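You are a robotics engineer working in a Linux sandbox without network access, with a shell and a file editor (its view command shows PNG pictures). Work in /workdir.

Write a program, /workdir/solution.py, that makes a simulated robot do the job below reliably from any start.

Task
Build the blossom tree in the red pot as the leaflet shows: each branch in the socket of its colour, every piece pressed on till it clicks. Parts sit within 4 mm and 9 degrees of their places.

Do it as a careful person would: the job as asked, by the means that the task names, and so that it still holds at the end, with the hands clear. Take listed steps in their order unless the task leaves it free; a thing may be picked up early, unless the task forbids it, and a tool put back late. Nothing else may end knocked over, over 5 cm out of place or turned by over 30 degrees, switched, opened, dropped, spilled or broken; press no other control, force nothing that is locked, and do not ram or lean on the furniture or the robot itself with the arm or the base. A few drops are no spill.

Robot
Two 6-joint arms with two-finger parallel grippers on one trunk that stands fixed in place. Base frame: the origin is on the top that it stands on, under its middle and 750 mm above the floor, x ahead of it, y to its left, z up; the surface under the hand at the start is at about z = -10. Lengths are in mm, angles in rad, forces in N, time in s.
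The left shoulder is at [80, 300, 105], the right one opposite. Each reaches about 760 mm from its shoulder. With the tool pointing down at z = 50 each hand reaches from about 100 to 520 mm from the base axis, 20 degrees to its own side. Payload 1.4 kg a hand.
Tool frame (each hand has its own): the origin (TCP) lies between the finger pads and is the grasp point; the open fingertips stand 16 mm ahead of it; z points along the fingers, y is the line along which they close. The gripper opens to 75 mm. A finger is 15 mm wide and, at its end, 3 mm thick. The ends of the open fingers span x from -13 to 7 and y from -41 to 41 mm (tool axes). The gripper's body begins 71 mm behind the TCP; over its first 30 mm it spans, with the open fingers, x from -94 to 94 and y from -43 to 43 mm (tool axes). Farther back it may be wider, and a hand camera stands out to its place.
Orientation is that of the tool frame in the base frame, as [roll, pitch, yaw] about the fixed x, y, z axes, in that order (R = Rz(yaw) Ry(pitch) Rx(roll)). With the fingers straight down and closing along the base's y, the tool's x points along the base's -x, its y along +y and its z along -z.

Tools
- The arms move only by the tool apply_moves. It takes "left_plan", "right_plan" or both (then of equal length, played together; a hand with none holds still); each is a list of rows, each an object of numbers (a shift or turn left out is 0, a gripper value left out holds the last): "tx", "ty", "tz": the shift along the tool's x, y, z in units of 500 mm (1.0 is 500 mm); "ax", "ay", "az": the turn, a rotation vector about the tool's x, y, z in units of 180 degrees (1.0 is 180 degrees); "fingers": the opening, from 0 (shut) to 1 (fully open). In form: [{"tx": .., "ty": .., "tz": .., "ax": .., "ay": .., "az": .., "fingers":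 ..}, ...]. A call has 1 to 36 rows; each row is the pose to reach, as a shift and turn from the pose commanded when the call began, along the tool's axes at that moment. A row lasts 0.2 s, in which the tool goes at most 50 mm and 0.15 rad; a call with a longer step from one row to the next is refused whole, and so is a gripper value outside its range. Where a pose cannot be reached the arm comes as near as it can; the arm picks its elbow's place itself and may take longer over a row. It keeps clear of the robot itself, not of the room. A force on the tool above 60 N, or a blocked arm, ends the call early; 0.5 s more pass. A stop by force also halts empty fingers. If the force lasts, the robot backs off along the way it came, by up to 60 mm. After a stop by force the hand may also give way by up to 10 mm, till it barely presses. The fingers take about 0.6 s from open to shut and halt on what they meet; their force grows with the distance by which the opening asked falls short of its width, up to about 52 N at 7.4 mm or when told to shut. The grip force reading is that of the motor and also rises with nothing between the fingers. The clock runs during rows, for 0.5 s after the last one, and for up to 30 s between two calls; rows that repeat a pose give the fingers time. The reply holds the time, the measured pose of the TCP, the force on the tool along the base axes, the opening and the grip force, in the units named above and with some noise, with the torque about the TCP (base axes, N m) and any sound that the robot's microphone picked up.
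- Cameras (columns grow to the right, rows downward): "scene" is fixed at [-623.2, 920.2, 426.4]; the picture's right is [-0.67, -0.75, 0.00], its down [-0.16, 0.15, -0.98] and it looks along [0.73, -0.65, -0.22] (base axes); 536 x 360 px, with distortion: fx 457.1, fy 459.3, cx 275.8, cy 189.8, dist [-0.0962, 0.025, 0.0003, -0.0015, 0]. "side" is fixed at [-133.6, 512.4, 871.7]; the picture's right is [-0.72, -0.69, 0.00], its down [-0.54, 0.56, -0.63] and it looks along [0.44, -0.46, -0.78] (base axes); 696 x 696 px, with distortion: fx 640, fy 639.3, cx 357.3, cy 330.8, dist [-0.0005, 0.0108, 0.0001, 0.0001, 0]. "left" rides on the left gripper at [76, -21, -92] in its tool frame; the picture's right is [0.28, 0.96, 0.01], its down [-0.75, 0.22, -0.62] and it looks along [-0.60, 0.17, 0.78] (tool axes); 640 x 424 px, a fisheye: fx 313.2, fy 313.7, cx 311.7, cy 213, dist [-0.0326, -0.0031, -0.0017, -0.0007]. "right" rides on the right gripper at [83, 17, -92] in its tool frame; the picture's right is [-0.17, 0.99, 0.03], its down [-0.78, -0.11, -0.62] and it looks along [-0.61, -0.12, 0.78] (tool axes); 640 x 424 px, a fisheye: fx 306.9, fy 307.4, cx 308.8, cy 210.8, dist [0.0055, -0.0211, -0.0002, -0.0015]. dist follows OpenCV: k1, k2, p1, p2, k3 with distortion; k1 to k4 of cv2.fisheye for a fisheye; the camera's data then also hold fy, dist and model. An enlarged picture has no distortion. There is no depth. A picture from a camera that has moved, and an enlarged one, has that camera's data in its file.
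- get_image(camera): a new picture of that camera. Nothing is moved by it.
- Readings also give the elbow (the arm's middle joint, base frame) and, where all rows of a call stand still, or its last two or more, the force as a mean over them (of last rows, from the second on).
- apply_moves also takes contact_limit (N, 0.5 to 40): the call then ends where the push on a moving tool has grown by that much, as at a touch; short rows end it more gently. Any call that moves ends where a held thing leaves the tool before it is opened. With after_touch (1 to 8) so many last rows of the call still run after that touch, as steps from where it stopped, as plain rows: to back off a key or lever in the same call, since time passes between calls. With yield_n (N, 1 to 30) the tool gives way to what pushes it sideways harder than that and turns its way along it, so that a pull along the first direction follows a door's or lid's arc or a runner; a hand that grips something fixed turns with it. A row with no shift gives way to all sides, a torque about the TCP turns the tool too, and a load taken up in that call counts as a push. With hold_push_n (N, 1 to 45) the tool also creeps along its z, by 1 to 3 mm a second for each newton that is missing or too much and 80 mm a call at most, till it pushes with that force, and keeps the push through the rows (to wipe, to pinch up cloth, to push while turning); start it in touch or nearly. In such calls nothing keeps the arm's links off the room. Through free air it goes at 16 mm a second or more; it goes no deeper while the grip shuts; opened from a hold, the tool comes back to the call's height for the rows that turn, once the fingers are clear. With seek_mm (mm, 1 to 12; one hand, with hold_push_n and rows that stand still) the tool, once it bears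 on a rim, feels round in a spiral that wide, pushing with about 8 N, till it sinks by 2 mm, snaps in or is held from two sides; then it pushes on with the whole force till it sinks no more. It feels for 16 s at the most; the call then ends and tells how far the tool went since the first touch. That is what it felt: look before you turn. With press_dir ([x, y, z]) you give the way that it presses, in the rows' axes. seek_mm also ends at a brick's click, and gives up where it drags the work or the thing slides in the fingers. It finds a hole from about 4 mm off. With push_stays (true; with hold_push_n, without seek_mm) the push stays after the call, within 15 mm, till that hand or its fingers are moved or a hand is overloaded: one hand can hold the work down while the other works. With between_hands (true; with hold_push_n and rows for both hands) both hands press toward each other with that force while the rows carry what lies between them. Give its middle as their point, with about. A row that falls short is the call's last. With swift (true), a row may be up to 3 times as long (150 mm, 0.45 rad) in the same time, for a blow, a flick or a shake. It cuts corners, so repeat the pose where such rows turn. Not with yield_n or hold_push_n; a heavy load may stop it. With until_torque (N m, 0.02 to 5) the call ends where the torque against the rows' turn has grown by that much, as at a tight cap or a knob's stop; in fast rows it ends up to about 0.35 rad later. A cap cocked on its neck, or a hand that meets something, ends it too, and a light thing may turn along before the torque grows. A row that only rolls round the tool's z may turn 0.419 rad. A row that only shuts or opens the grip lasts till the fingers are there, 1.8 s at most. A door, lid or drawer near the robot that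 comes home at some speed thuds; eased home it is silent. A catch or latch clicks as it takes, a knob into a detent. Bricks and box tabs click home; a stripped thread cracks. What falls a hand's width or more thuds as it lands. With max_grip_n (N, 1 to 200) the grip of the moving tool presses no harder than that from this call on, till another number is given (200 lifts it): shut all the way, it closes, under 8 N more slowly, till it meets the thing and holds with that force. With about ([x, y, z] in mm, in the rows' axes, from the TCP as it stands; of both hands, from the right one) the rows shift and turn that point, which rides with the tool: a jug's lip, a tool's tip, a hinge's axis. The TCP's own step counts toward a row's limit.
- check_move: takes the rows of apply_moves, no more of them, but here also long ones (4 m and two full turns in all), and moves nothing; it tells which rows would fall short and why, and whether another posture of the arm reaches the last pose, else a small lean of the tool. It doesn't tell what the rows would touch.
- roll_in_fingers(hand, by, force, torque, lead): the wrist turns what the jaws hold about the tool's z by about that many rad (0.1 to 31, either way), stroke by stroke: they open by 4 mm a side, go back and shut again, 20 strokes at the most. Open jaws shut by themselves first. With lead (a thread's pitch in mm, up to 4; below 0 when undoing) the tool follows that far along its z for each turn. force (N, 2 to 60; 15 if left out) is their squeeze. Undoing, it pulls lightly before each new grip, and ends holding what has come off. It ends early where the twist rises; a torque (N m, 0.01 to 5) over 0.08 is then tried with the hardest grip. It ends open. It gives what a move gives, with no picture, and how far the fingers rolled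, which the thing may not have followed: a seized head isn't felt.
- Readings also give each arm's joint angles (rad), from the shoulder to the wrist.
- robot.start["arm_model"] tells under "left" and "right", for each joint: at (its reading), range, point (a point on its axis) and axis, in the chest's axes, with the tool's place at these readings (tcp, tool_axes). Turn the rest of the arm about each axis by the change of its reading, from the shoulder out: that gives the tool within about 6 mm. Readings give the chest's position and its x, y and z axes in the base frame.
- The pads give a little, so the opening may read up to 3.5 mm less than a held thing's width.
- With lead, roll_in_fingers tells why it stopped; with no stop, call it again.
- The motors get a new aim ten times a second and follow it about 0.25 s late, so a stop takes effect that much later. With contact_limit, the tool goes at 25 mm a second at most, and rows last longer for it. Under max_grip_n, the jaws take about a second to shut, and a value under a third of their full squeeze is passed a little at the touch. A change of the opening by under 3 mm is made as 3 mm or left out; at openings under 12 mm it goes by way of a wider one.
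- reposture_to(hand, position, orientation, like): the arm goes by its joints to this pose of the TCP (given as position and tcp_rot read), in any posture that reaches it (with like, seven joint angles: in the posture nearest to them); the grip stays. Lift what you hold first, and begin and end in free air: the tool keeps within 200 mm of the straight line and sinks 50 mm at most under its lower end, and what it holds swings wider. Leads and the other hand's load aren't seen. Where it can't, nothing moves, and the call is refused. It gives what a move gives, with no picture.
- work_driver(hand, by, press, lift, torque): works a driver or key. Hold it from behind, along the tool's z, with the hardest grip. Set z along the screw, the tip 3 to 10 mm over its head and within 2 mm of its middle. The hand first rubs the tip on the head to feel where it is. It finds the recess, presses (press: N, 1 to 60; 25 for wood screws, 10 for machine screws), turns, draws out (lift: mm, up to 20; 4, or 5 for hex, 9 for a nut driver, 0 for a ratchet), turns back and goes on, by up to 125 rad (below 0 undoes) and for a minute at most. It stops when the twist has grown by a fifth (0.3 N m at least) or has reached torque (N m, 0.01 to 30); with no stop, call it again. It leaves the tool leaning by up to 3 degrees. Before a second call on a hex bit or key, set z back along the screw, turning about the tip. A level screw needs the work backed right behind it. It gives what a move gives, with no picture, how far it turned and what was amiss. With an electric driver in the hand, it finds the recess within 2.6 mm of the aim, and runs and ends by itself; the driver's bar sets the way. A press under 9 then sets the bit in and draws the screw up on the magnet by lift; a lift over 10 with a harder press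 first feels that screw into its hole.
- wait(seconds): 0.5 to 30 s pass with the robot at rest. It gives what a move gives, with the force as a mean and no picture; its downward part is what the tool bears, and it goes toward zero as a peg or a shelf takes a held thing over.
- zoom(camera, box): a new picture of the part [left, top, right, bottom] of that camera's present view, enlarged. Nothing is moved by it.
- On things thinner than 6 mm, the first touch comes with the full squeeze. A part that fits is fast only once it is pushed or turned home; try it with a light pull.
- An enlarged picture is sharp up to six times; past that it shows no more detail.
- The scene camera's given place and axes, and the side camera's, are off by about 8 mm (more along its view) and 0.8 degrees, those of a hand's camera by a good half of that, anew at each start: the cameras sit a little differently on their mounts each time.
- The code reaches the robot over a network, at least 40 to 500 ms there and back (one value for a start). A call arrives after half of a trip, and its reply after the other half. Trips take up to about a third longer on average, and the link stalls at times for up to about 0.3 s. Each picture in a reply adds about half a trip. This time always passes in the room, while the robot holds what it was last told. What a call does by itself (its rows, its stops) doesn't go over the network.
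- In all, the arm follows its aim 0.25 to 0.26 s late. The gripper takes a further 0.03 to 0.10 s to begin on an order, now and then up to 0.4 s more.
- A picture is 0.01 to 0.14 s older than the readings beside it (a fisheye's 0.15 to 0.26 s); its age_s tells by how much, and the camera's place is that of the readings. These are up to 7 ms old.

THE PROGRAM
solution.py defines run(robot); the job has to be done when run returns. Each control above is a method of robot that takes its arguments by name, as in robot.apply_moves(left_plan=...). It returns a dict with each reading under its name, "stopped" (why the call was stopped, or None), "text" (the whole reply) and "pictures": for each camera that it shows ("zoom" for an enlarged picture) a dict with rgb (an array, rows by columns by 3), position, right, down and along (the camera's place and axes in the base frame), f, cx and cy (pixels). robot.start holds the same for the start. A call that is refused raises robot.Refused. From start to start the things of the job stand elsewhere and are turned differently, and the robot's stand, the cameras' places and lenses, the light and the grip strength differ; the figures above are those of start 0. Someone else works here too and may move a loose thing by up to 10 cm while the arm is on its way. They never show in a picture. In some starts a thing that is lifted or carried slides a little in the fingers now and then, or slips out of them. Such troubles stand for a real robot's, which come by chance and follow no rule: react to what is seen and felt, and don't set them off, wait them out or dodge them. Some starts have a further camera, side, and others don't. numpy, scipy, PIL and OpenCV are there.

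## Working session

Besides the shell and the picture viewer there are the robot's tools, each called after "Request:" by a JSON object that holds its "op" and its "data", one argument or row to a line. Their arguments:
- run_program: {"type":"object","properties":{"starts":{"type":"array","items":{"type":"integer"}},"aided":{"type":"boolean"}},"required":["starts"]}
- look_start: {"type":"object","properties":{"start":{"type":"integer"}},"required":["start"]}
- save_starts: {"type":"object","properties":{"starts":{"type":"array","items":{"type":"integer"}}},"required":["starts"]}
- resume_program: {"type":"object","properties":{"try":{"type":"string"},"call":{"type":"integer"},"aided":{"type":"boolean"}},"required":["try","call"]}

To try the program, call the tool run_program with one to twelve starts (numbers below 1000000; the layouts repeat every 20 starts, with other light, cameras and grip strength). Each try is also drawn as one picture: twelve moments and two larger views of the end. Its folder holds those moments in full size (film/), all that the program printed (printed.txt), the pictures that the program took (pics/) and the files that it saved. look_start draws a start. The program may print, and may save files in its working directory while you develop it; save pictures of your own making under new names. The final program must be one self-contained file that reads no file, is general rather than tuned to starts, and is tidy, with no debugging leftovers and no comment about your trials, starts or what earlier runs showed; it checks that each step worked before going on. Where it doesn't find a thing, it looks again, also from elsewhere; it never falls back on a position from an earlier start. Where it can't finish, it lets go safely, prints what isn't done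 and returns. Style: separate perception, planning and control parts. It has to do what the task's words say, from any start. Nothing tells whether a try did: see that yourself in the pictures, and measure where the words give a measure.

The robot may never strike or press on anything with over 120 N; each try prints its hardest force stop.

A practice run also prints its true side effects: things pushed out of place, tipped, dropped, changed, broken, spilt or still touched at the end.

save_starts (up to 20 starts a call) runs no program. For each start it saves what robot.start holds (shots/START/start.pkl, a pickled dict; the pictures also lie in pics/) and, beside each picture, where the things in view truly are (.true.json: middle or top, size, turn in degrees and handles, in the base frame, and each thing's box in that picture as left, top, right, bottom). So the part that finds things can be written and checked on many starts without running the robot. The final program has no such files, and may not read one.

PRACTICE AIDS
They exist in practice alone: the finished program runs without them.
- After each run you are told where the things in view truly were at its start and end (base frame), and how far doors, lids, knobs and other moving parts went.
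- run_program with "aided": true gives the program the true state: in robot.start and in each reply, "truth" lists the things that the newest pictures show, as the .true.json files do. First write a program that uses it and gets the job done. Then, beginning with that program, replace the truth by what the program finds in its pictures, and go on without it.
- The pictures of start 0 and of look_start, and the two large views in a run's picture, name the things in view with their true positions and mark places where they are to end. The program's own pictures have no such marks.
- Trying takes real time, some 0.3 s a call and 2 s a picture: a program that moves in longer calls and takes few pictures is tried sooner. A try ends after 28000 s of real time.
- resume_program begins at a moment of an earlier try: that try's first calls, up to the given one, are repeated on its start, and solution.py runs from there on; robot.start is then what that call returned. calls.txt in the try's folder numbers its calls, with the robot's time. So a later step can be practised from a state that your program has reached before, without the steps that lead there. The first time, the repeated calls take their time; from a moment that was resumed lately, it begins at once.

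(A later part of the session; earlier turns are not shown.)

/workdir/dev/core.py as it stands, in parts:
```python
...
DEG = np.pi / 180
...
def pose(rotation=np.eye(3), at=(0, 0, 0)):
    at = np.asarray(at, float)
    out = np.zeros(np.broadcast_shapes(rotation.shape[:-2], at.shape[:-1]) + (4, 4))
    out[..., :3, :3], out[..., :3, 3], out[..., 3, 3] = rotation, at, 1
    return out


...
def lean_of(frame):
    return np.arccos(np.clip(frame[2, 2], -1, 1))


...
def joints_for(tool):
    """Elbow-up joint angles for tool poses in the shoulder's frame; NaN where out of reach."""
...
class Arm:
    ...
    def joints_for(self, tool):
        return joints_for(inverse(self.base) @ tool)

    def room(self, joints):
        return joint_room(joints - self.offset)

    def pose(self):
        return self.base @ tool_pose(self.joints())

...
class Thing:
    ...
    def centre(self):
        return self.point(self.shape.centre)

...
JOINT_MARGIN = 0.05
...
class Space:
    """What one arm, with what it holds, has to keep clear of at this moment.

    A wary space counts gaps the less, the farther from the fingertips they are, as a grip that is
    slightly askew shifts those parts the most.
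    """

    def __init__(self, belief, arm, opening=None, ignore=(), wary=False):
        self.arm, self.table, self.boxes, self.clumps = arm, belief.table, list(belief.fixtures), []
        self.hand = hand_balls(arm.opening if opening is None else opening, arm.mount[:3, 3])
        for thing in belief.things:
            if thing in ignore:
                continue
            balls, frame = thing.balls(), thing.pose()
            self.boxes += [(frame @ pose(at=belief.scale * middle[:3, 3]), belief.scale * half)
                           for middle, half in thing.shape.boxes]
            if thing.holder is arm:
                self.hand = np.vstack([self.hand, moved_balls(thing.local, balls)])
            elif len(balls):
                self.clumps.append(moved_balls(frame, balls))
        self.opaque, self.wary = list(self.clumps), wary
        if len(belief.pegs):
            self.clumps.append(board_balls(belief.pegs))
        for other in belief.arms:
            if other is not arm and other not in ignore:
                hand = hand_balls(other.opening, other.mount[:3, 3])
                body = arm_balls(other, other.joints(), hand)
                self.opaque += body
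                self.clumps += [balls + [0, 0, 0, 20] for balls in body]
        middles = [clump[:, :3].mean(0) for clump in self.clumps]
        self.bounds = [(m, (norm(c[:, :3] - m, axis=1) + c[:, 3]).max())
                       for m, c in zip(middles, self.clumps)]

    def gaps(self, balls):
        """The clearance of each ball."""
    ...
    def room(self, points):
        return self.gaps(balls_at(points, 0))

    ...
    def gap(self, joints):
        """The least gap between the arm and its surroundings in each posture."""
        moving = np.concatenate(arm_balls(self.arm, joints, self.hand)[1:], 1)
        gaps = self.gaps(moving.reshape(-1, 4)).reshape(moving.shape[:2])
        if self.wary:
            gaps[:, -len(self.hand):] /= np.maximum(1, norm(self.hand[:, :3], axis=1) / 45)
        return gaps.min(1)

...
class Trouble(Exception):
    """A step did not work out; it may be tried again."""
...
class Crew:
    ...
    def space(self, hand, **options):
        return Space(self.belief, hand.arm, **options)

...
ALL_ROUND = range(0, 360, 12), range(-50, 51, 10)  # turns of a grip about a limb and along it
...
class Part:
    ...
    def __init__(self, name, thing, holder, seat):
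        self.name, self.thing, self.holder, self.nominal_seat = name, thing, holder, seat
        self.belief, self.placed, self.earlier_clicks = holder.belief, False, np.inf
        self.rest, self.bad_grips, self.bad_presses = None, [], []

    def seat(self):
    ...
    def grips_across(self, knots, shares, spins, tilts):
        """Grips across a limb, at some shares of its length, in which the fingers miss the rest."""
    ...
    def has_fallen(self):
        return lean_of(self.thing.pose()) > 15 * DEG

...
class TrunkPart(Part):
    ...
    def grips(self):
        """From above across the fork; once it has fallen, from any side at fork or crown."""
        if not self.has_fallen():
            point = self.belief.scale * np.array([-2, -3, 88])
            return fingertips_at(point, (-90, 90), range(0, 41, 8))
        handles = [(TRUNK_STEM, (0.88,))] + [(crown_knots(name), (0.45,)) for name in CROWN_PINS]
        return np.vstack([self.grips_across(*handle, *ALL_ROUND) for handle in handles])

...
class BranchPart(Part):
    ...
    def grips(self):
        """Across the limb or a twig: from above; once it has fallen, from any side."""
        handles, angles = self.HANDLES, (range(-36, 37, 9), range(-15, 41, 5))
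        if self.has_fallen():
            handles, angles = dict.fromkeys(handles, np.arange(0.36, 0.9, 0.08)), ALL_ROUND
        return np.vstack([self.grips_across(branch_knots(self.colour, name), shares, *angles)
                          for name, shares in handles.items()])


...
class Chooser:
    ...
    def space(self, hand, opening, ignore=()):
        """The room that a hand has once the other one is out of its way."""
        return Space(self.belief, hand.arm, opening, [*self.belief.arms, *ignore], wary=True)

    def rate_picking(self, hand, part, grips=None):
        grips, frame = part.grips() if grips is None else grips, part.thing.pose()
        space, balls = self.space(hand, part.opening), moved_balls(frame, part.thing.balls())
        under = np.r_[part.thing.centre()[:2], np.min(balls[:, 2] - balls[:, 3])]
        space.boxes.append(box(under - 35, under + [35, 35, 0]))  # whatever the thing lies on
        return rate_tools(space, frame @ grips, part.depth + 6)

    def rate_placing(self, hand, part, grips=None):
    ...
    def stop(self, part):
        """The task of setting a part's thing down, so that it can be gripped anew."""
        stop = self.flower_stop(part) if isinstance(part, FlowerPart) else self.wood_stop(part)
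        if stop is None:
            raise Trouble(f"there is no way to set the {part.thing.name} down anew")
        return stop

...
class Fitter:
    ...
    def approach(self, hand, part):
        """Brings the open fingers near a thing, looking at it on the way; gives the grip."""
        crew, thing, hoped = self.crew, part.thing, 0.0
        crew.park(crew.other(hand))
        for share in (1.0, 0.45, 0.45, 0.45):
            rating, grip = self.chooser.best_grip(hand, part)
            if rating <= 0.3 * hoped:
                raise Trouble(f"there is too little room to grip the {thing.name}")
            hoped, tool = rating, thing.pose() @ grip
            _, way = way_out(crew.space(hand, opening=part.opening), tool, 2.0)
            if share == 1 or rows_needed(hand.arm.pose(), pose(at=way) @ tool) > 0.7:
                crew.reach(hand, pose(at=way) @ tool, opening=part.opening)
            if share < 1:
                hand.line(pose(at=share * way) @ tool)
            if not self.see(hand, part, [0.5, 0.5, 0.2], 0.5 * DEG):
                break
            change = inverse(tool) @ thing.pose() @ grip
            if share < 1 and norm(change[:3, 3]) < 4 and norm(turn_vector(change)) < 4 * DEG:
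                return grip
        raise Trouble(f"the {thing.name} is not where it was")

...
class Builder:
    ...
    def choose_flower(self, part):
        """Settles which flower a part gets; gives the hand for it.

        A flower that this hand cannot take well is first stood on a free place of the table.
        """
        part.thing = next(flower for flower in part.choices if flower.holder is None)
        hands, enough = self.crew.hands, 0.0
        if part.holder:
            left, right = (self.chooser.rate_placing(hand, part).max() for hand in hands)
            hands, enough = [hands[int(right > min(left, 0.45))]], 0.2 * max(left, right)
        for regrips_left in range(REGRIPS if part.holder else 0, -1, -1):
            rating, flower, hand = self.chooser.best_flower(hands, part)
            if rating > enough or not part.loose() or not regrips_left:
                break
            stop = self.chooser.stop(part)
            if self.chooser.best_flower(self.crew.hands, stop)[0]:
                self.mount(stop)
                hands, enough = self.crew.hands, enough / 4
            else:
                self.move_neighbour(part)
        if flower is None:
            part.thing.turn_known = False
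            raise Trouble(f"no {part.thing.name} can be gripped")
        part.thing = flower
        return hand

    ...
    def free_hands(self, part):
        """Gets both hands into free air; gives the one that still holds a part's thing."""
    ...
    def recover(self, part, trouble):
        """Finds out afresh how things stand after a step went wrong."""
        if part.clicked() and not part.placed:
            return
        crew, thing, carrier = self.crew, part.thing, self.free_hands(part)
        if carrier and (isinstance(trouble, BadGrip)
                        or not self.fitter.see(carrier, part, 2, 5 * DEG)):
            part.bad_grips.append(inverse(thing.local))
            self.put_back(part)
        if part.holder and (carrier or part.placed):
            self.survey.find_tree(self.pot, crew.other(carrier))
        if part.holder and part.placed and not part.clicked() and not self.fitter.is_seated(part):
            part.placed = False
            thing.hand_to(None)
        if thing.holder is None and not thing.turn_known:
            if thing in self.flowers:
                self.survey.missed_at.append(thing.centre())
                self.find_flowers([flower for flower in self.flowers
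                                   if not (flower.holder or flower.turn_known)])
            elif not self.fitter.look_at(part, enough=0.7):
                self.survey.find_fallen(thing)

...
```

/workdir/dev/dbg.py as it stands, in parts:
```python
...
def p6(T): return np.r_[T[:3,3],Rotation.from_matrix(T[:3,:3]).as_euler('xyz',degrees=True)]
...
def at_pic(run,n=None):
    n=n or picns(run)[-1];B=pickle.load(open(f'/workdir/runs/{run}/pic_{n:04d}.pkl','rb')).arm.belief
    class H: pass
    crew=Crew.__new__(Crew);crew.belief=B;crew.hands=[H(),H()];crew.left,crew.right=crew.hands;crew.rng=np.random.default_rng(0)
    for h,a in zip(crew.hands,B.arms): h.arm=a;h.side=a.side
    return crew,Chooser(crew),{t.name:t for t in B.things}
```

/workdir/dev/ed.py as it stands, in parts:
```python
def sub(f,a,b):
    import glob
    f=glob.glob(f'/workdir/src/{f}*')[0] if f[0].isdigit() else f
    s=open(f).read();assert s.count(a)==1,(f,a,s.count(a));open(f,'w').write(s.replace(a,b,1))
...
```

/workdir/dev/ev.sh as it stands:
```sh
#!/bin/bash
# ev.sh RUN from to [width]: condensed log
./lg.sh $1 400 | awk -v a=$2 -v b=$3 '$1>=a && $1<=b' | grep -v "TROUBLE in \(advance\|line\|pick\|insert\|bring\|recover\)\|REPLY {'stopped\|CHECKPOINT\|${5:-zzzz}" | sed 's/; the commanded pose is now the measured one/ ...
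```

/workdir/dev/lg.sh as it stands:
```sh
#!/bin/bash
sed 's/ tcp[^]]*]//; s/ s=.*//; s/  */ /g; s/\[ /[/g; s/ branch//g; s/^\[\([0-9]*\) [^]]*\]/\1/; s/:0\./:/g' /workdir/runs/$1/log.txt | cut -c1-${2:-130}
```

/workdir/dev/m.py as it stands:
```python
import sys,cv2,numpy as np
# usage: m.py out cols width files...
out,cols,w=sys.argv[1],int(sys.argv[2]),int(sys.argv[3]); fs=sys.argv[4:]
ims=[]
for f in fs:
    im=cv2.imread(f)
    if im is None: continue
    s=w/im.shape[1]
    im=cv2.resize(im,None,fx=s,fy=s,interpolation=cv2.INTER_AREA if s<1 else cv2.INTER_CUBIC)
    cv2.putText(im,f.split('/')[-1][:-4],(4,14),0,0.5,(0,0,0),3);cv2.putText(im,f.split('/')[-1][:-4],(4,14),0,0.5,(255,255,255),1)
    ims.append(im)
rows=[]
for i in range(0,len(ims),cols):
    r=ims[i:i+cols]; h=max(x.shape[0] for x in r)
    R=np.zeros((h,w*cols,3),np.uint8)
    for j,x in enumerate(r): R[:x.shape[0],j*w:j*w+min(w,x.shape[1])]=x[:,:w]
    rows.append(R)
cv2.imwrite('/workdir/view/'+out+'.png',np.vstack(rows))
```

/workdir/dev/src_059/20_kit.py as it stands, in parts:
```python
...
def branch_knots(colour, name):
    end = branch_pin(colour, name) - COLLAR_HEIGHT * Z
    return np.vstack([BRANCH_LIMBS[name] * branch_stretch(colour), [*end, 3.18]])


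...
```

View /workdir/view/a.png

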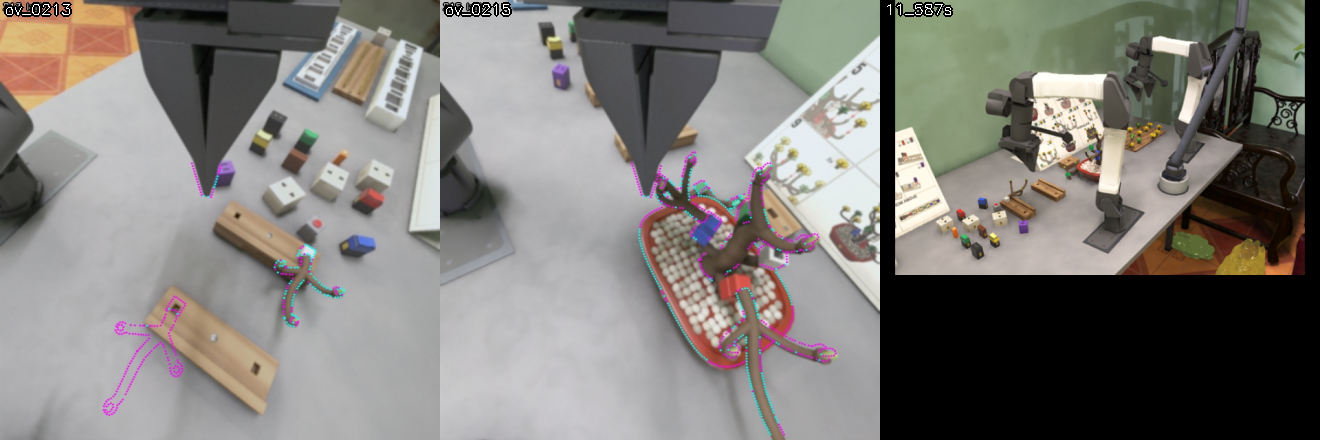

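```bash
cd /workdir/dev; bash ev.sh 059_start2201 197 218 130 "path\|turn_seat\|line" | awk '!s[$0]++' | head -16; cat > q.py <<'E'
from dbg import *
crew,ch,T=at_pic('059_start2201',217);B=crew.belief;t=T['green branch'];print(p6(t.pose()),t.centre(),lean_of(t.pose())/DEG,'pot',p6(T['pot'].pose()))
print([(p6(m).round(),h.round()) for m,h in B.fixtures])
p=BranchPart('green',t,T['trunk']);g=p.grips();print(len(g),p.has_fallen())
for h in crew.hands:
    r=ch.rate_picking(h,p,g);tl=t.pose()@g;j=h.arm.joints_for(tl);ok=(h.arm.room(j)>JOINT_MARGIN)&(abs(j[:,4])<1.1)
    sp=ch.space(h,p.opening);gp=sp.gap(j[ok]);print(h.side,(r>0).sum(),r.max(),ok.sum(),np.sort(gp)[-8:])
E
python3 q.py; rm -f ../view/a.png; python3 m.py a 2 500 ../runs/059_start2201/ov_0217.jpg
```

```text
197 PRINT green: stopped in row 7 (left hand): the held thing left the tool
199 locate 199 left loc green:00
199 see False [305. 280. 16. 0. 1. -94.] lean 1
202 locate 202 right loc green:00
202 see False [305. 280. 16. 0. 1. -94.] lean 1
215 see 205 left green:75 
215 see 207 left green:86 
215 see 209 left | miss
215 see 211 left green:71 
215 see 213 left | miss
215 see 215 left green:82 
215 see 205 left | miss
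215 see 207 left | miss
215 see 211 left | miss
215 see 215 left | miss
215 see 205 left green:41 
[347.53 156.26   9.51 -46.98  15.89 -89.24] [367.55 112.06  16.5 ] 48.99319142510303 pot [275.56  55.84  42.24  -0.09   0.06  -5.35]
[(array([-68.,   0., 325.,   0.,   0.,   0.]), array([132.,  65., 375.])), (array([ 60.,   0., -12.,   0.,   0.,   0.]), array([ 45., 410.,  38.])), (array([413.,  72.,  -1.,   0.,   0.,  -4.]), array([27., 38., 20.])), (array([ 636., -173.,   85.,    0.,   14.,   -4.]), array([150., 350., 170.])), (array([852., 193., 449.,   0.,   0.,  -4.]), array([ 170., 1050.,  470.])), (array([465., 858.,  12.,   0.,   0.,  -4.]), array([300., 412.,  32.])), (array([666., 872., 134.,   0.,   0.,  -4.]), array([100., 385., 155.])), (array([317., 410.,  -2.,   0.,   0., -95.]), array([24., 50., 22.])), (array([397., 266.,  -2.,   0.,   0., -94.]), array([24., 50., 22.])), (array([410., 401.,  -2.,   0.,   0., -95.]), array([24., 50., 22.])), (array([304., 275.,  -2.,   0.,   0., -94.]), array([24., 50., 22.]))]
4243 True
left 0 0.0 406 [-2.77 -2.77 -2.71 -2.53 -2.33 -2.32 -0.76 -0.51]
right 0 0.0 332 [-5.19 -4.97 -4.92 -4.92 -4.4  -2.79 -2.27 -0.51]
```

View /workdir/view/a.png

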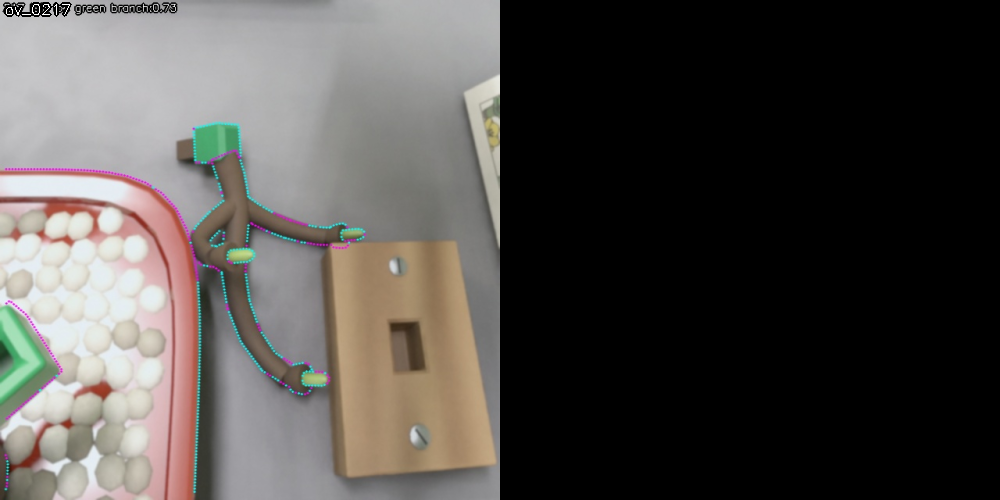

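```bash
cd /workdir/dev; sed -n '/^def branch_knots/,/^def branch_pin/p;/^def branch_shape/,/^POT_H/p' ../src/20_kit.py | head -50; cat > q.py <<'E'
from dbg import *
crew,ch,T=at_pic('059_start2201',217);B=crew.belief;t=T['green branch']
p=BranchPart('green',t,T['trunk'])
for name in ('tip','left','right'):
  for sh_ in np.arange(.04,1.01,.08):
    g=p.grips_across(branch_knots('green',name),[sh_],*ALL_ROUND);s=f'{name} {sh_:.2f} {len(g)}'
    if not len(g): continue
    for h in crew.hands:
        tl=t.pose()@g;j=h.arm.joints_for(tl);ok=(h.arm.room(j)>JOINT_MARGIN)&(abs(j[:,4])<1.1)
        if not ok.any(): continue
        sp=ch.space(h,p.opening);a=sp.gap(j[ok]).max();s2=ch.space(h,p.opening,[t]);b=s2.gap(j[ok]).max();s2.wary=False;c=s2.gap(j[ok]).max()
        s2.boxes=[x for i,x in enumerate(s2.boxes) if i!=3];d=s2.gap(j[ok]).max()
        s+=f' | {h.side[0]} {ok.sum()} {a:.1f} noself {b:.1f} bold {c:.1f} noleaf {d:.1f}'
    print(s)
E
python3 q.py
```

```text
def branch_knots(colour, name):
    end = branch_pin(colour, name) - COLLAR_HEIGHT * Z
    return np.vstack([BRANCH_LIMBS[name] * branch_stretch(colour), [*end, 3.18]])


def branch_shape(colour):
def branch_shape(colour):
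    """The origin is under the middle of the coloured cube; x runs outwards along the limb."""
    """The origin is under the middle of the coloured cube; x runs outwards along the limb."""
    stretch = branch_stretch(colour)
    stretch = branch_stretch(colour)
    solids = [(colour, block([(6.74, 6.44, 0), (6.74, 6.44, 12.4), (5.1, 4.45, BRANCH_CUBE_TOP)]))]
    solids = [(colour, block([(6.74, 6.44, 0), (6.74, 6.44, 12.4), (5.1, 4.45, BRANCH_CUBE_TOP)]))]
    balls = [balls_at(block([(3.4, 3.1, 3.3), (3.4, 3.1, 10.5)]), 4),
    balls = [balls_at(block([(3.4, 3.1, 3.3), (3.4, 3.1, 10.5)]), 4),
             ball_row([0, 0, -4, 4], [0, 0, 4 - BRANCH_PEG, 4], 2)]
             ball_row([0, 0, -4, 4], [0, 0, 4 - BRANCH_PEG, 4], 2)]
    probes = [(3.5 * side + 9 * Z, colour, 1.0) for side in ring(4)]
    probes = [(3.5 * side + 9 * Z, colour, 1.0) for side in ring(4)]
    probes += [(20 * side + 7 * Z, colour, -0.3) for side in ring(6)]
    probes += [(20 * side + 7 * Z, colour, -0.3) for side in ring(6)]
    for name in BRANCH_LIMBS:
    for name in BRANCH_LIMBS:
        part = twig(branch_knots(colour, name), 10 if name == "tip" else 6)
        part = twig(branch_knots(colour, name), 10 if name == "tip" else 6)
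        solids, balls, probes = solids + part[0], balls + [part[1]], probes + part[2]
        solids, balls, probes = solids + part[0], balls + [part[1]], probes + part[2]
    probes += [(np.array([x, y, 14]) * stretch[:3], "bark", -0.5)
    probes += [(np.array([x, y, 14]) * stretch[:3], "bark", -0.5)
               for x in (14, 72, 84) for y in (-13, 13)]
               for x in (14, 72, 84) for y in (-13, 13)]
    return Shape(solids, balls, probes=probes)
    return Shape(solids, balls, probes=probes)




TRUNK_STEM = [(1.7, 6.4, 4.8, 10.1), (-1.35, -3.2, 26.7, 10.8), (-1.0, 0, 48.8, 9.5),
TRUNK_STEM = [(1.7, 6.4, 4.8, 10.1), (-1.35, -3.2, 26.7, 10.8), (-1.0, 0, 48.8, 9.5),
              (1.4, 3.0, 70.8, 8.5), (-2.3, -5.0, 92.7, 5.4)]
              (1.4, 3.0, 70.8, 8.5), (-2.3, -5.0, 92.7, 5.4)]
CROWN_PINS = {"left": np.array([-7.24, 24.02, 129.56]), "right": np.array([-4.46, -24.5, 117.72])}
CROWN_PINS = {"left": np.array([-7.24, 24.02, 129.56]), "right": np.array([-4.46, -24.5, 117.72])}
CROWN_LIMBS = {"left": [(0.1, -0.16, 89.9, 5.5), (-4.7, 16.3, 108.1, 4.3)],
CROWN_LIMBS = {"left": [(0.1, -0.16, 89.9, 5.5), (-4.7, 16.3, 108.1, 4.3)],
               "right": [(-0.1, -2.0, 89.1, 5.4), (-3.1, -17.9, 98.2, 4.4)]}
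               "right": [(-0.1, -2.0, 89.1, 5.4), (-3.1, -17.9, 98.2, 4.4)]}
SOCKETS = {"red": upright((-15.24, -26.48, 37.29), -119.75 * DEG),
SOCKETS = {"red": upright((-15.24, -26.48, 37.29), -119.75 * DEG),
           "blue": upright((-12.36, 27.96, 46.98), 113.7 * DEG),
tip 0.20 127 | l 23 1.6 noself 1.7 bold 1.7 noleaf 1.7 | r 6 -0.8 noself -0.8 bold -0.8 noleaf -0.8
tip 0.28 54 | l 5 -23.5 noself -23.5 bold -23.5 noleaf -23.5 | r 7 -18.4 noself -18.4 bold -18.4 noleaf -18.4
tip 0.36 15 | l 3 -14.8 noself -14.8 bold -20.0 noleaf -20.0 | r 3 -22.2 noself -22.2 bold -22.2 noleaf -22.2
tip 0.44 5 | l 1 -33.4 noself -33.4 bold -33.4 noleaf -33.4 | r 1 -18.5 noself -18.5 bold -18.5 noleaf -18.5
tip 0.52 65 | l 3 -25.6 noself -25.6 bold -25.6 noleaf -25.6 | r 4 -15.7 noself -15.7 bold -15.7 noleaf -8.5
tip 0.60 186 | l 14 -8.5 noself -8.5 bold -10.8 noleaf -1.4 | r 4 -32.4 noself -32.4 bold -32.4 noleaf -7.1
tip 0.68 263 | l 28 -0.8 noself 0.1 bold 0.1 noleaf 0.1 | r 21 -6.9 noself -6.9 bold -19.9 noleaf -19.9
tip 0.76 300 | l 34 -0.5 noself -0.5 bold -0.5 noleaf -0.5 | r 37 -0.5 noself -0.5 bold -0.5 noleaf -0.5
tip 0.84 279 | l 24 -3.8 noself -3.8 bold -3.8 noleaf -3.8 | r 40 -2.8 noself -2.8 bold -2.8 noleaf -2.8
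tip 0.92 205 | l 7 -21.5 noself -21.5 bold -35.2 noleaf -4.9 | r 19 -21.1 noself -21.1 bold -21.1 noleaf -21.1
tip 1.00 87 | l 4 -3.3 noself -3.3 bold -3.3 noleaf -3.3 | r 20 -3.3 noself -3.3 bold -3.3 noleaf -3.3
left 0.12 17
left 0.20 57 | l 3 -5.0 noself -5.0 bold -5.0 noleaf -5.0
left 0.28 192 | l 18 -1.0 noself -1.0 bold -3.1 noleaf -2.7
left 0.36 250 | l 29 -2.3 noself -1.6 bold -2.3 noleaf -2.3 | r 3 -4.9 noself -4.9 bold -4.9 noleaf -4.9
left 0.44 267 | l 27 -3.2 noself -2.6 bold -2.6 noleaf -2.6 | r 2 -5.0 noself -5.0 bold -9.0 noleaf -9.0
left 0.52 282 | l 29 -3.5 noself -2.7 bold -2.7 noleaf -2.7 | r 3 -5.8 noself -5.8 bold -7.1 noleaf -7.1
left 0.60 280 | l 26 -3.3 noself -3.1 bold -3.1 noleaf -3.1 | r 2 -6.1 noself -6.1 bold -6.1 noleaf -6.1
left 0.68 262 | l 21 -3.3 noself -3.3 bold -3.3 noleaf -3.3 | r 2 -6.0 noself -6.0 bold -6.0 noleaf -6.0
left 0.76 237 | l 16 -3.1 noself -3.1 bold -3.1 noleaf -3.1
left 0.84 180 | l 12 -2.8 noself -2.8 bold -2.8 noleaf -2.8
left 0.92 79 | l 13 -2.8 noself -2.8 bold -2.8 noleaf -2.8
left 1.00 238 | l 37 -2.4 noself -2.4 bold -2.4 noleaf -2.4 | r 11 -3.1 noself -2.8 bold -2.8 noleaf -2.8
right 0.12 11 | l 5 -7.2 noself -7.2 bold -17.7 noleaf -17.7 | r 3 -8.0 noself -8.0 bold -10.4 noleaf -10.4
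right 0.20 37 | l 16 -5.6 noself -5.6 bold -6.5 noleaf -6.5 | r 9 -8.5 noself -8.5 bold -10.9 noleaf -10.9
right 0.28 102 | l 19 -4.9 noself -4.9 bold -4.9 noleaf -4.9 | r 10 -10.2 noself -10.2 bold -19.1 noleaf -19.1
right 0.36 160 | l 19 -4.5 noself -4.5 bold -4.5 noleaf -4.5 | r 15 -4.4 noself -4.4 bold -12.7 noleaf -12.7
right 0.44 194 | l 14 -4.2 noself -4.2 bold -4.2 noleaf -4.2 | r 21 -10.2 noself -10.2 bold -17.4 noleaf -17.4
right 0.52 208 | l 10 -3.9 noself -3.9 bold -3.9 noleaf -3.9 | r 27 -10.9 noself -10.9 bold -20.0 noleaf -20.0
right 0.60 208 | l 20 -3.9 noself -3.9 bold -3.9 noleaf -3.9 | r 33 -10.2 noself -10.2 bold -17.5 noleaf -17.5
right 0.68 210 | l 31 -3.9 noself -3.9 bold -3.9 noleaf -3.9 | r 38 -10.6 noself -10.6 bold -16.2 noleaf -16.2
right 0.76 214 | l 32 -3.3 noself -3.3 bold -3.3 noleaf -3.3 | r 41 -6.4 noself -6.4 bold -11.5 noleaf -11.5
right 0.84 178 | l 13 -3.9 noself -3.9 bold -3.9 noleaf -3.9 | r 35 -5.2 noself -5.2 bold -12.5 noleaf -12.5
right 0.92 89 | l 7 -9.7 noself -9.7 bold -20.0 noleaf -20.0 | r 17 -3.6 noself -3.6 bold -10.5 noleaf -10.5
right 1.00 199 | l 27 -2.0 noself -2.0 bold -2.0 noleaf -2.0 | r 48 -0.5 noself -0.5 bold -0.5 noleaf -0.5
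```

```bash
cd /workdir/dev; python3 - <<'E'
from ed import *
sub('40','''    slightly askew shifts those parts the most.
''','''    slightly askew shifts those parts the most.  It may let the fingers brush things by some depth.
''')
sub('40','self.opaque, self.wary = list(self.clumps), wary','self.opaque, self.wary, self.brush = list(self.clumps), wary, 0.0')
sub('40','''            gaps[:, -len(self.hand):] /= np.maximum(1, norm(self.hand[:, :3], axis=1) / 45)
''','''            levers = np.maximum(1, norm(self.hand[:, :3], axis=1) / 45)
            gaps[:, -len(levers):] = gaps[:, -len(levers):] / levers + self.brush * (levers == 1)
''')
sub('70','''        self.rest, self.bad_grips, self.bad_presses = None, [], []
''','''        self.rest, self.brush, self.bad_grips, self.bad_presses = None, 0.0, [], []
''')
sub('70','''  # whatever the thing lies on
''','''  # whatever the thing lies on
        space.brush = part.brush
''')
sub('70','raise Trouble(f"there is no way to set','raise Cramped(f"there is no way to set')
sub('70','raise Trouble(f"there is too little room','raise Cramped(f"there is too little room')
sub('80','raise Trouble(f"no {part.thing.name} can be gripped")','raise Cramped(f"no {part.thing.name} can be gripped")')
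sub('80','''        crew, thing, carrier = self.crew, part.thing, self.free_hands(part)
''','''        crew, thing, carrier = self.crew, part.thing, self.free_hands(part)
        if isinstance(trouble, Cramped):
            part.brush = min(part.brush + 3, 6)
''')
sub('70','np.arange(0.36, 0.9, 0.08)','np.arange(0.2, 0.9, 0.08)')
E
grep -n -B1 -A8 "^class Trouble" ../src/*.py; sed -n '/^def spot_flowers/,/^def [a-z]/p' ../src/30_perception.py; sed -n '/for look in ((crew.right/,$p' ../src/60_job.py; grep -n -A2 "^FLOWER_AREAS\|^LOOKOUTS" ../src/60_job.py
```

```text
../src/50_control.py-5-
../src/50_control.py:6:class Trouble(Exception):
../src/50_control.py-7-    """A step did not work out; it may be tried again."""
../src/50_control.py-8-
../src/50_control.py-9-
../src/50_control.py-10-class BadGrip(Trouble):
../src/50_control.py-11-    """A thing has to be gripped anew."""
../src/50_control.py-12-
../src/50_control.py-13-
../src/50_control.py-14-def frame_of(axes, at):
def spot_flowers(belief, pictures, area, cell=2.0, count=14):
    """Patches like a flower's head that no known thing explains: score, kind and middle."""
    heights = belief.table + belief.scale * (BOARD_HEIGHT + FLOWER_HEAD - np.array([0, 7, 14]))
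    grids, per_mm = flat_grid(area, cell) + heights[:, None, None, None] * Z, belief.scale / cell
    total, seen = np.zeros((len(PETALS), *grids.shape[:3])), np.full(grids.shape[:3], 0.3)
    for picture in pictures:
        picture.arm.read(picture.reading, picture.opening)
        free = cv2.erode(np.float32(paint(belief, picture)[0] < 0), np.ones((5, 5)), borderValue=0)
        camera = picture.arm.camera()
        for level, grid in enumerate(grids):
            pixels = picture.project(carry(inverse(camera), grid))
            weight = ((disc_mean(sample(free, pixels), 15 * per_mm) > 0.9)
                      * unit(camera[:3, 3] - grid)[..., 2] ** 2)
            total[:, level] += weight * flower_scores(sample(picture.rgb, pixels), per_mm)
            seen[level] += weight
    seen[1:] *= 1.08  # most flowers stand upright on the board
    spots = []
    for kind, scores in zip(PETALS, total / seen):
        for _ in range(count):
            peak = np.unravel_index(scores.argmax(), scores.shape)
            spots.append((scores[peak], kind, grids[peak]))
            scores[:, norm((grids[0] - grids[peak])[..., :2], axis=2) < 24] = 0
    return spots
        for look in ((crew.right, 0, 0.42), (crew.left, 0, 0.45),
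                     (crew.right, -12, 0.2), (crew.left, 12, 0.2)):
            for kind, head in self.spot(*look) if missing else ():
                flower = next((flower for flower in missing if flower.name == kind), None)
                if flower and not belief.loose_near(head, 22):
                    flower.stand(upright(head), BOARD_HEIGHT)
                    foot = head - belief.scale * FLOWER_HEAD * Z
                    if (norm(flower.pose()[:3, 3] - foot) > 3
                            or min(norm(belief.pegs - foot, axis=1), default=0) > 10):
                        flower.local = upright(foot)
                        flower.loosen([4, 4, 6], 0)
                        strays.append(flower)
                    missing.remove(flower)
        if not len(belief.pegs):
            belief.pegs = np.reshape([flower.pose()[:3, 3] for flower in flowers
                                      if flower not in missing + strays], (-1, 3))
        return strays
9:LOOKOUTS = {"left": ((-45, -45), (-15, -15), (25, 25), (40, -65), (5, 105), (-55, 45)),
10-            "right": ((55, 55), (25, 25), (-10, -10), (-40, 65), (20, -55), (60, -45), (60, -15))}
11-PARKED = {"left": (25, 25), "right": (-10, -10)}
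--
13:FLOWER_AREAS = {"left": ((80, 540), (-100, 560)), "right": ((80, 540), (-540, 120))}
14-POT_YAWS, ALL_YAWS = np.arange(-60, 61, 6) * DEG, np.arange(0, 360, 3) * DEG
15-
```

```bash
cd /workdir; grep -n "class BadGrip" -B8 -A8 src/50_control.py; grep -n "Cramped\|brush" src/*.py
```

```text
2-# Control: moving the soft arms, gripping, pressing and taking pictures
3-# ======================================================================================
4-
5-
6-class Trouble(Exception):
7-    """A step did not work out; it may be tried again."""
8-
9-
10:class BadGrip(Trouble):
11-    """A thing has to be gripped anew."""
12-
13-
14-def frame_of(axes, at):
15-    return pose(Rotation.from_matrix(np.array(axes, float).T).as_matrix(), at)
16-
17-
18-def camera_frame(data):
src/40_planning.py:40:    slightly askew shifts those parts the most.  It may let the fingers brush things by some depth.
src/40_planning.py:56:        self.opaque, self.wary, self.brush = list(self.clumps), wary, 0.0
src/40_planning.py:98:            gaps[:, -len(levers):] = gaps[:, -len(levers):] / levers + self.brush * (levers == 1)
src/70_fitting.py:27:        self.rest, self.brush, self.bad_grips, self.bad_presses = None, 0.0, [], []
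src/70_fitting.py:221:        space.brush = part.brush
src/70_fitting.py:320:            raise Cramped(f"there is no way to set the {part.thing.name} down anew")
src/70_fitting.py:335:        The more grips have proved bad, the more of a brush against the tree is put up with.
src/70_fitting.py:426:                raise Cramped(f"there is too little room to grip the {thing.name}")
src/80_run.py:112:            raise Cramped(f"no {part.thing.name} can be gripped")
src/80_run.py:168:        if isinstance(trouble, Cramped):
src/80_run.py:169:            part.brush = min(part.brush + 3, 6)
```

```bash
cd /workdir; wc -l src/*.py; cat src/80_run.py
```

```text
   116 src/00_geometry.py
   149 src/10_robot.py
   202 src/20_kit.py
   661 src/30_perception.py
   275 src/40_planning.py
   226 src/50_control.py
   269 src/60_job.py
   638 src/70_fitting.py
   224 src/80_run.py
  2760 total
# ======================================================================================
# The job: the leaflet's steps
# ======================================================================================

# The leaflet's order, and what goes on each twig.
BRANCH_ORDER = ("blue", "red", "green", "white")
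FLOWER_ORDER = ("red", "blue", "white", "green")
TWIG_FLOWERS = {"right": "sprig", "left": "blossom", "tip": "blossom"}
ATTEMPTS, REGRIPS = 7, 4


class Builder:
    """Works through the leaflet, and sorts things out when a step goes wrong."""

    def __init__(self, robot):
        self.crew = Crew(robot)
        self.survey, self.chooser = Survey(self.crew), Chooser(self.crew)
        self.belief, self.fitter = self.crew.belief, Fitter(self.crew, self.chooser)
        self.pot, self.first_yaw, self.flowers, self.todo = None, 0.0, [], []

    def take_stock(self):
        self.pot, trunk, branches = self.survey.find_wood()
        self.first_yaw = yaw_of(self.pot.pose())
        limbs = [BranchPart(colour, branches[colour], trunk) for colour in BRANCH_ORDER]
        pins = [(kind, branches[colour], twig, branch_pin(colour, twig), limbs)
                for colour in FLOWER_ORDER for twig, kind in TWIG_FLOWERS.items()]
        pins += [("blossom", trunk, twig, CROWN_PINS[twig], []) for twig in ("right", "left")]
        self.flowers = [Thing(self.belief, kind, flower_shape(kind)) for kind, *_ in pins]
        self.todo = [TrunkPart("trunk", trunk, self.pot, np.eye(4)), *limbs]
        self.todo += [FlowerPart(flower, self.flowers, *pin[1:])
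                      for flower, pin in zip(self.flowers, pins)]
        self.find_flowers(self.flowers)

    def find_flowers(self, flowers):
        """Finds some flowers, with a close look at each stray one, which may have toppled."""
        task = copy(self.todo[-1])
        for task.thing in self.survey.find_flowers(flowers):
            self.fitter.look_at(task)

    def spins_to(self, angle):
        """The steps of a turn about the pot's axis that ends at an angle from its first yaw."""
        frame = self.pot.pose()
        steps = np.linspace(0, self.first_yaw + angle - yaw_of(frame), 13)
        return frame @ upright((0, 0, 0), steps) @ inverse(frame)

    def choose_turn(self, hand, trunk):
        """By how much to turn the pot, if the work would else be too cramped."""
        pot, options = self.pot, [(0.0, 0.0)]
        space = self.crew.space(hand, ignore=[pot, *self.belief.arms])
        for angle in np.array([0, -12, -22, 12, 22]) * DEG:
            spins = self.spins_to(angle)
            if space.clearance(hand.arm.joints_for(spins @ hand.arm.pose())).min() > 3:
                with self.belief.imagining():
                    pot.local = spins[-1] @ pot.local
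                    trunk.take_as_seated()
                    ease = self.chooser.ease(self.todo[1:])
                options.append((ease * (1 - abs(angle)), angle))
                if ease == 1:
                    break
        return max(options, key=first)[1]

    def turn_tree(self, hand, trunk):
        """Turns the pot by the trunk; in several goes where it lags behind the hand."""
        pot, helper, angle = self.pot, self.crew.other(hand), self.choose_turn(hand, trunk)
        for past in np.sign(angle) * np.array([2, 4, 6]) * DEG:
            if np.sign(angle) * (self.first_yaw + angle - yaw_of(pot.pose())) < 1.5 * DEG:
                break
            self.crew.park(helper)
            tools = self.spins_to(angle + past) @ hand.arm.pose()
            pot.hand_to(hand.arm)
            try:
                hand.creep(tools, free=False)
                hand.line(hand.arm.pose(), free=False)
            finally:
                pot.stand(upright(pot.pose()[:3, 3], yaw_of(pot.pose())), POT_HEIGHT, 2.0)
            self.fitter.post_helper(hand, trunk)
            trunk.thing.loosen(0.5, 2 * DEG)
            self.fitter.watch([hand, helper], trunk)

    def move_neighbour(self, part):
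        """Takes away the flower that hems in those for a part the most."""
        pairs = [(norm(other.centre() - flower.centre()), other) for flower in part.loose()
                 for other in self.flowers if other.is_loose() and other not in part.choices]
        distance, neighbour = min(pairs, key=first, default=(np.inf, None))
        if distance < 60:
            task = copy(part)
            task.thing, task.choices = neighbour, [neighbour]
            self.mount(self.chooser.stop(task))

    def choose_flower(self, part):
        """Settles which flower a part gets; gives the hand for it.

        A flower that this hand cannot take well is first stood on a free place of the table.
        """
        part.thing = next(flower for flower in part.choices if flower.holder is None)
        hands, enough = self.crew.hands, 0.0
        if part.holder:
            left, right = (self.chooser.rate_placing(hand, part).max() for hand in hands)
            hands, enough = [hands[int(right > min(left, 0.45))]], 0.2 * max(left, right)
        for regrips_left in range(REGRIPS if part.holder else 0, -1, -1):
            rating, flower, hand = self.chooser.best_flower(hands, part)
            if rating > enough or not part.loose() or not regrips_left:
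                break
            stop = self.chooser.stop(part)
            if self.chooser.best_flower(self.crew.hands, stop)[0]:
                self.mount(stop)
                hands, enough = self.crew.hands, enough / 4
            else:
                self.move_neighbour(part)
        if flower is None:
            part.thing.turn_known = False
            raise Cramped(f"no {part.thing.name} can be gripped")
        part.thing = flower
        return hand

    def choose_hand(self, part):
        """Gives the hand for a part's wood, which is first righted if it has fallen awkwardly."""
        thing = part.thing
        for regrips_left in range(REGRIPS if part.holder else 0, -1, -1):
            left, right = (self.chooser.best_grip(hand, part)[0] for hand in self.crew.hands)
            racked = all(norm(thing.pose() - rack) < 8 for rack in thing.taken_from[:1])
            if max(left, right) > (0 if racked else 0.015) or not regrips_left:
                return self.crew.hands[int(right > 2 * left)]
            self.mount(self.chooser.stop(part))

    def fetch(self, part):
        """Gets a part's thing into a hand that can place it."""
        hand = self.choose_flower(part) if isinstance(part, FlowerPart) else self.choose_hand(part)
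        self.fitter.pick(hand, part)
        return hand

    def advance(self, part):
        """Does what is left to do for a part."""
        if not part.placed:
            hand = self.crew.carrier(part.thing) or self.fetch(part)
            if not part.clicked():
                self.fitter.bring(hand, part)
                self.fitter.insert(hand, part)
            if part.clicked() and part.holder is self.pot:
                self.turn_tree(hand, part)
            self.fitter.release(hand, part)
        if part.holder and not part.clicked():
            self.fitter.push_home(part)

    def put_back(self, part):
        self.advance(self.chooser.stop(part))

    def free_hands(self, part):
        """Gets both hands into free air; gives the one that still holds a part's thing."""
        carrier = self.crew.carrier(part.thing)
        if carrier and carrier.holds():
            carrier.line(raised(carrier.arm.pose(), part.depth + 5))
        elif carrier:
            part.thing.put(None, part.thing.taken_from[-1], [3] * 3 + [3 * DEG] * 3)
            part.reshape()
            carrier, part.thing.turn_known = None, False
        for hand in self.crew.hands:
            if hand is not carrier and 3 < hand.arm.opening < part.opening - 3:
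                hand.grip(part.opening)
            self.crew.back_off(hand)
        return carrier

    def recover(self, part, trouble):
        """Finds out afresh how things stand after a step went wrong."""
        if part.clicked() and not part.placed:
            return
        crew, thing, carrier = self.crew, part.thing, self.free_hands(part)
        if isinstance(trouble, Cramped):
            part.brush = min(part.brush + 3, 6)
        if carrier and (isinstance(trouble, BadGrip)
                        or not self.fitter.see(carrier, part, 2, 5 * DEG)):
            part.bad_grips.append(inverse(thing.local))
            self.put_back(part)
        if part.holder and (carrier or part.placed):
            self.survey.find_tree(self.pot, crew.other(carrier))
        if part.holder and part.placed and not part.clicked() and not self.fitter.is_seated(part):
            part.placed = False
            thing.hand_to(None)
        if thing.holder is None and not thing.turn_known:
            if thing in self.flowers:
                self.survey.missed_at.append(thing.centre())
                self.find_flowers([flower for flower in self.flowers
                                   if not (flower.holder or flower.turn_known)])
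            elif not self.fitter.look_at(part, enough=0.7):
                self.survey.find_fallen(thing)

    def mount(self, part):
        trouble = None
        for _ in range(ATTEMPTS):
            try:
                if trouble:
                    self.recover(part, trouble)
                return self.advance(part)
            except Trouble as error:
                print(f"{part.name}: {error}")
                trouble = error
        raise Trouble(f"the {part.name} could not be fitted")

    def build(self):
        while self.todo:
            self.mount(self.todo[0])
            self.todo.pop(0)

    def leave(self):
        """Puts down what is still held and takes both hands clear."""
        for part in self.todo[:1]:
            with suppress(Trouble):
                if self.free_hands(part):
                    self.put_back(part)
        for step in (self.crew.let_go, self.crew.back_off, self.crew.park):
            for hand in self.crew.hands:
                with suppress(Trouble):
                    step(hand)


def run(robot):
    builder = Builder(robot)
    try:
        builder.take_stock()
        builder.build()
    except Exception as trouble:
        print(f"Stopped: {trouble}.")
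        print("Not done:", ", ".join(part.name for part in builder.todo) or "the whole tree")
    builder.leave()
```

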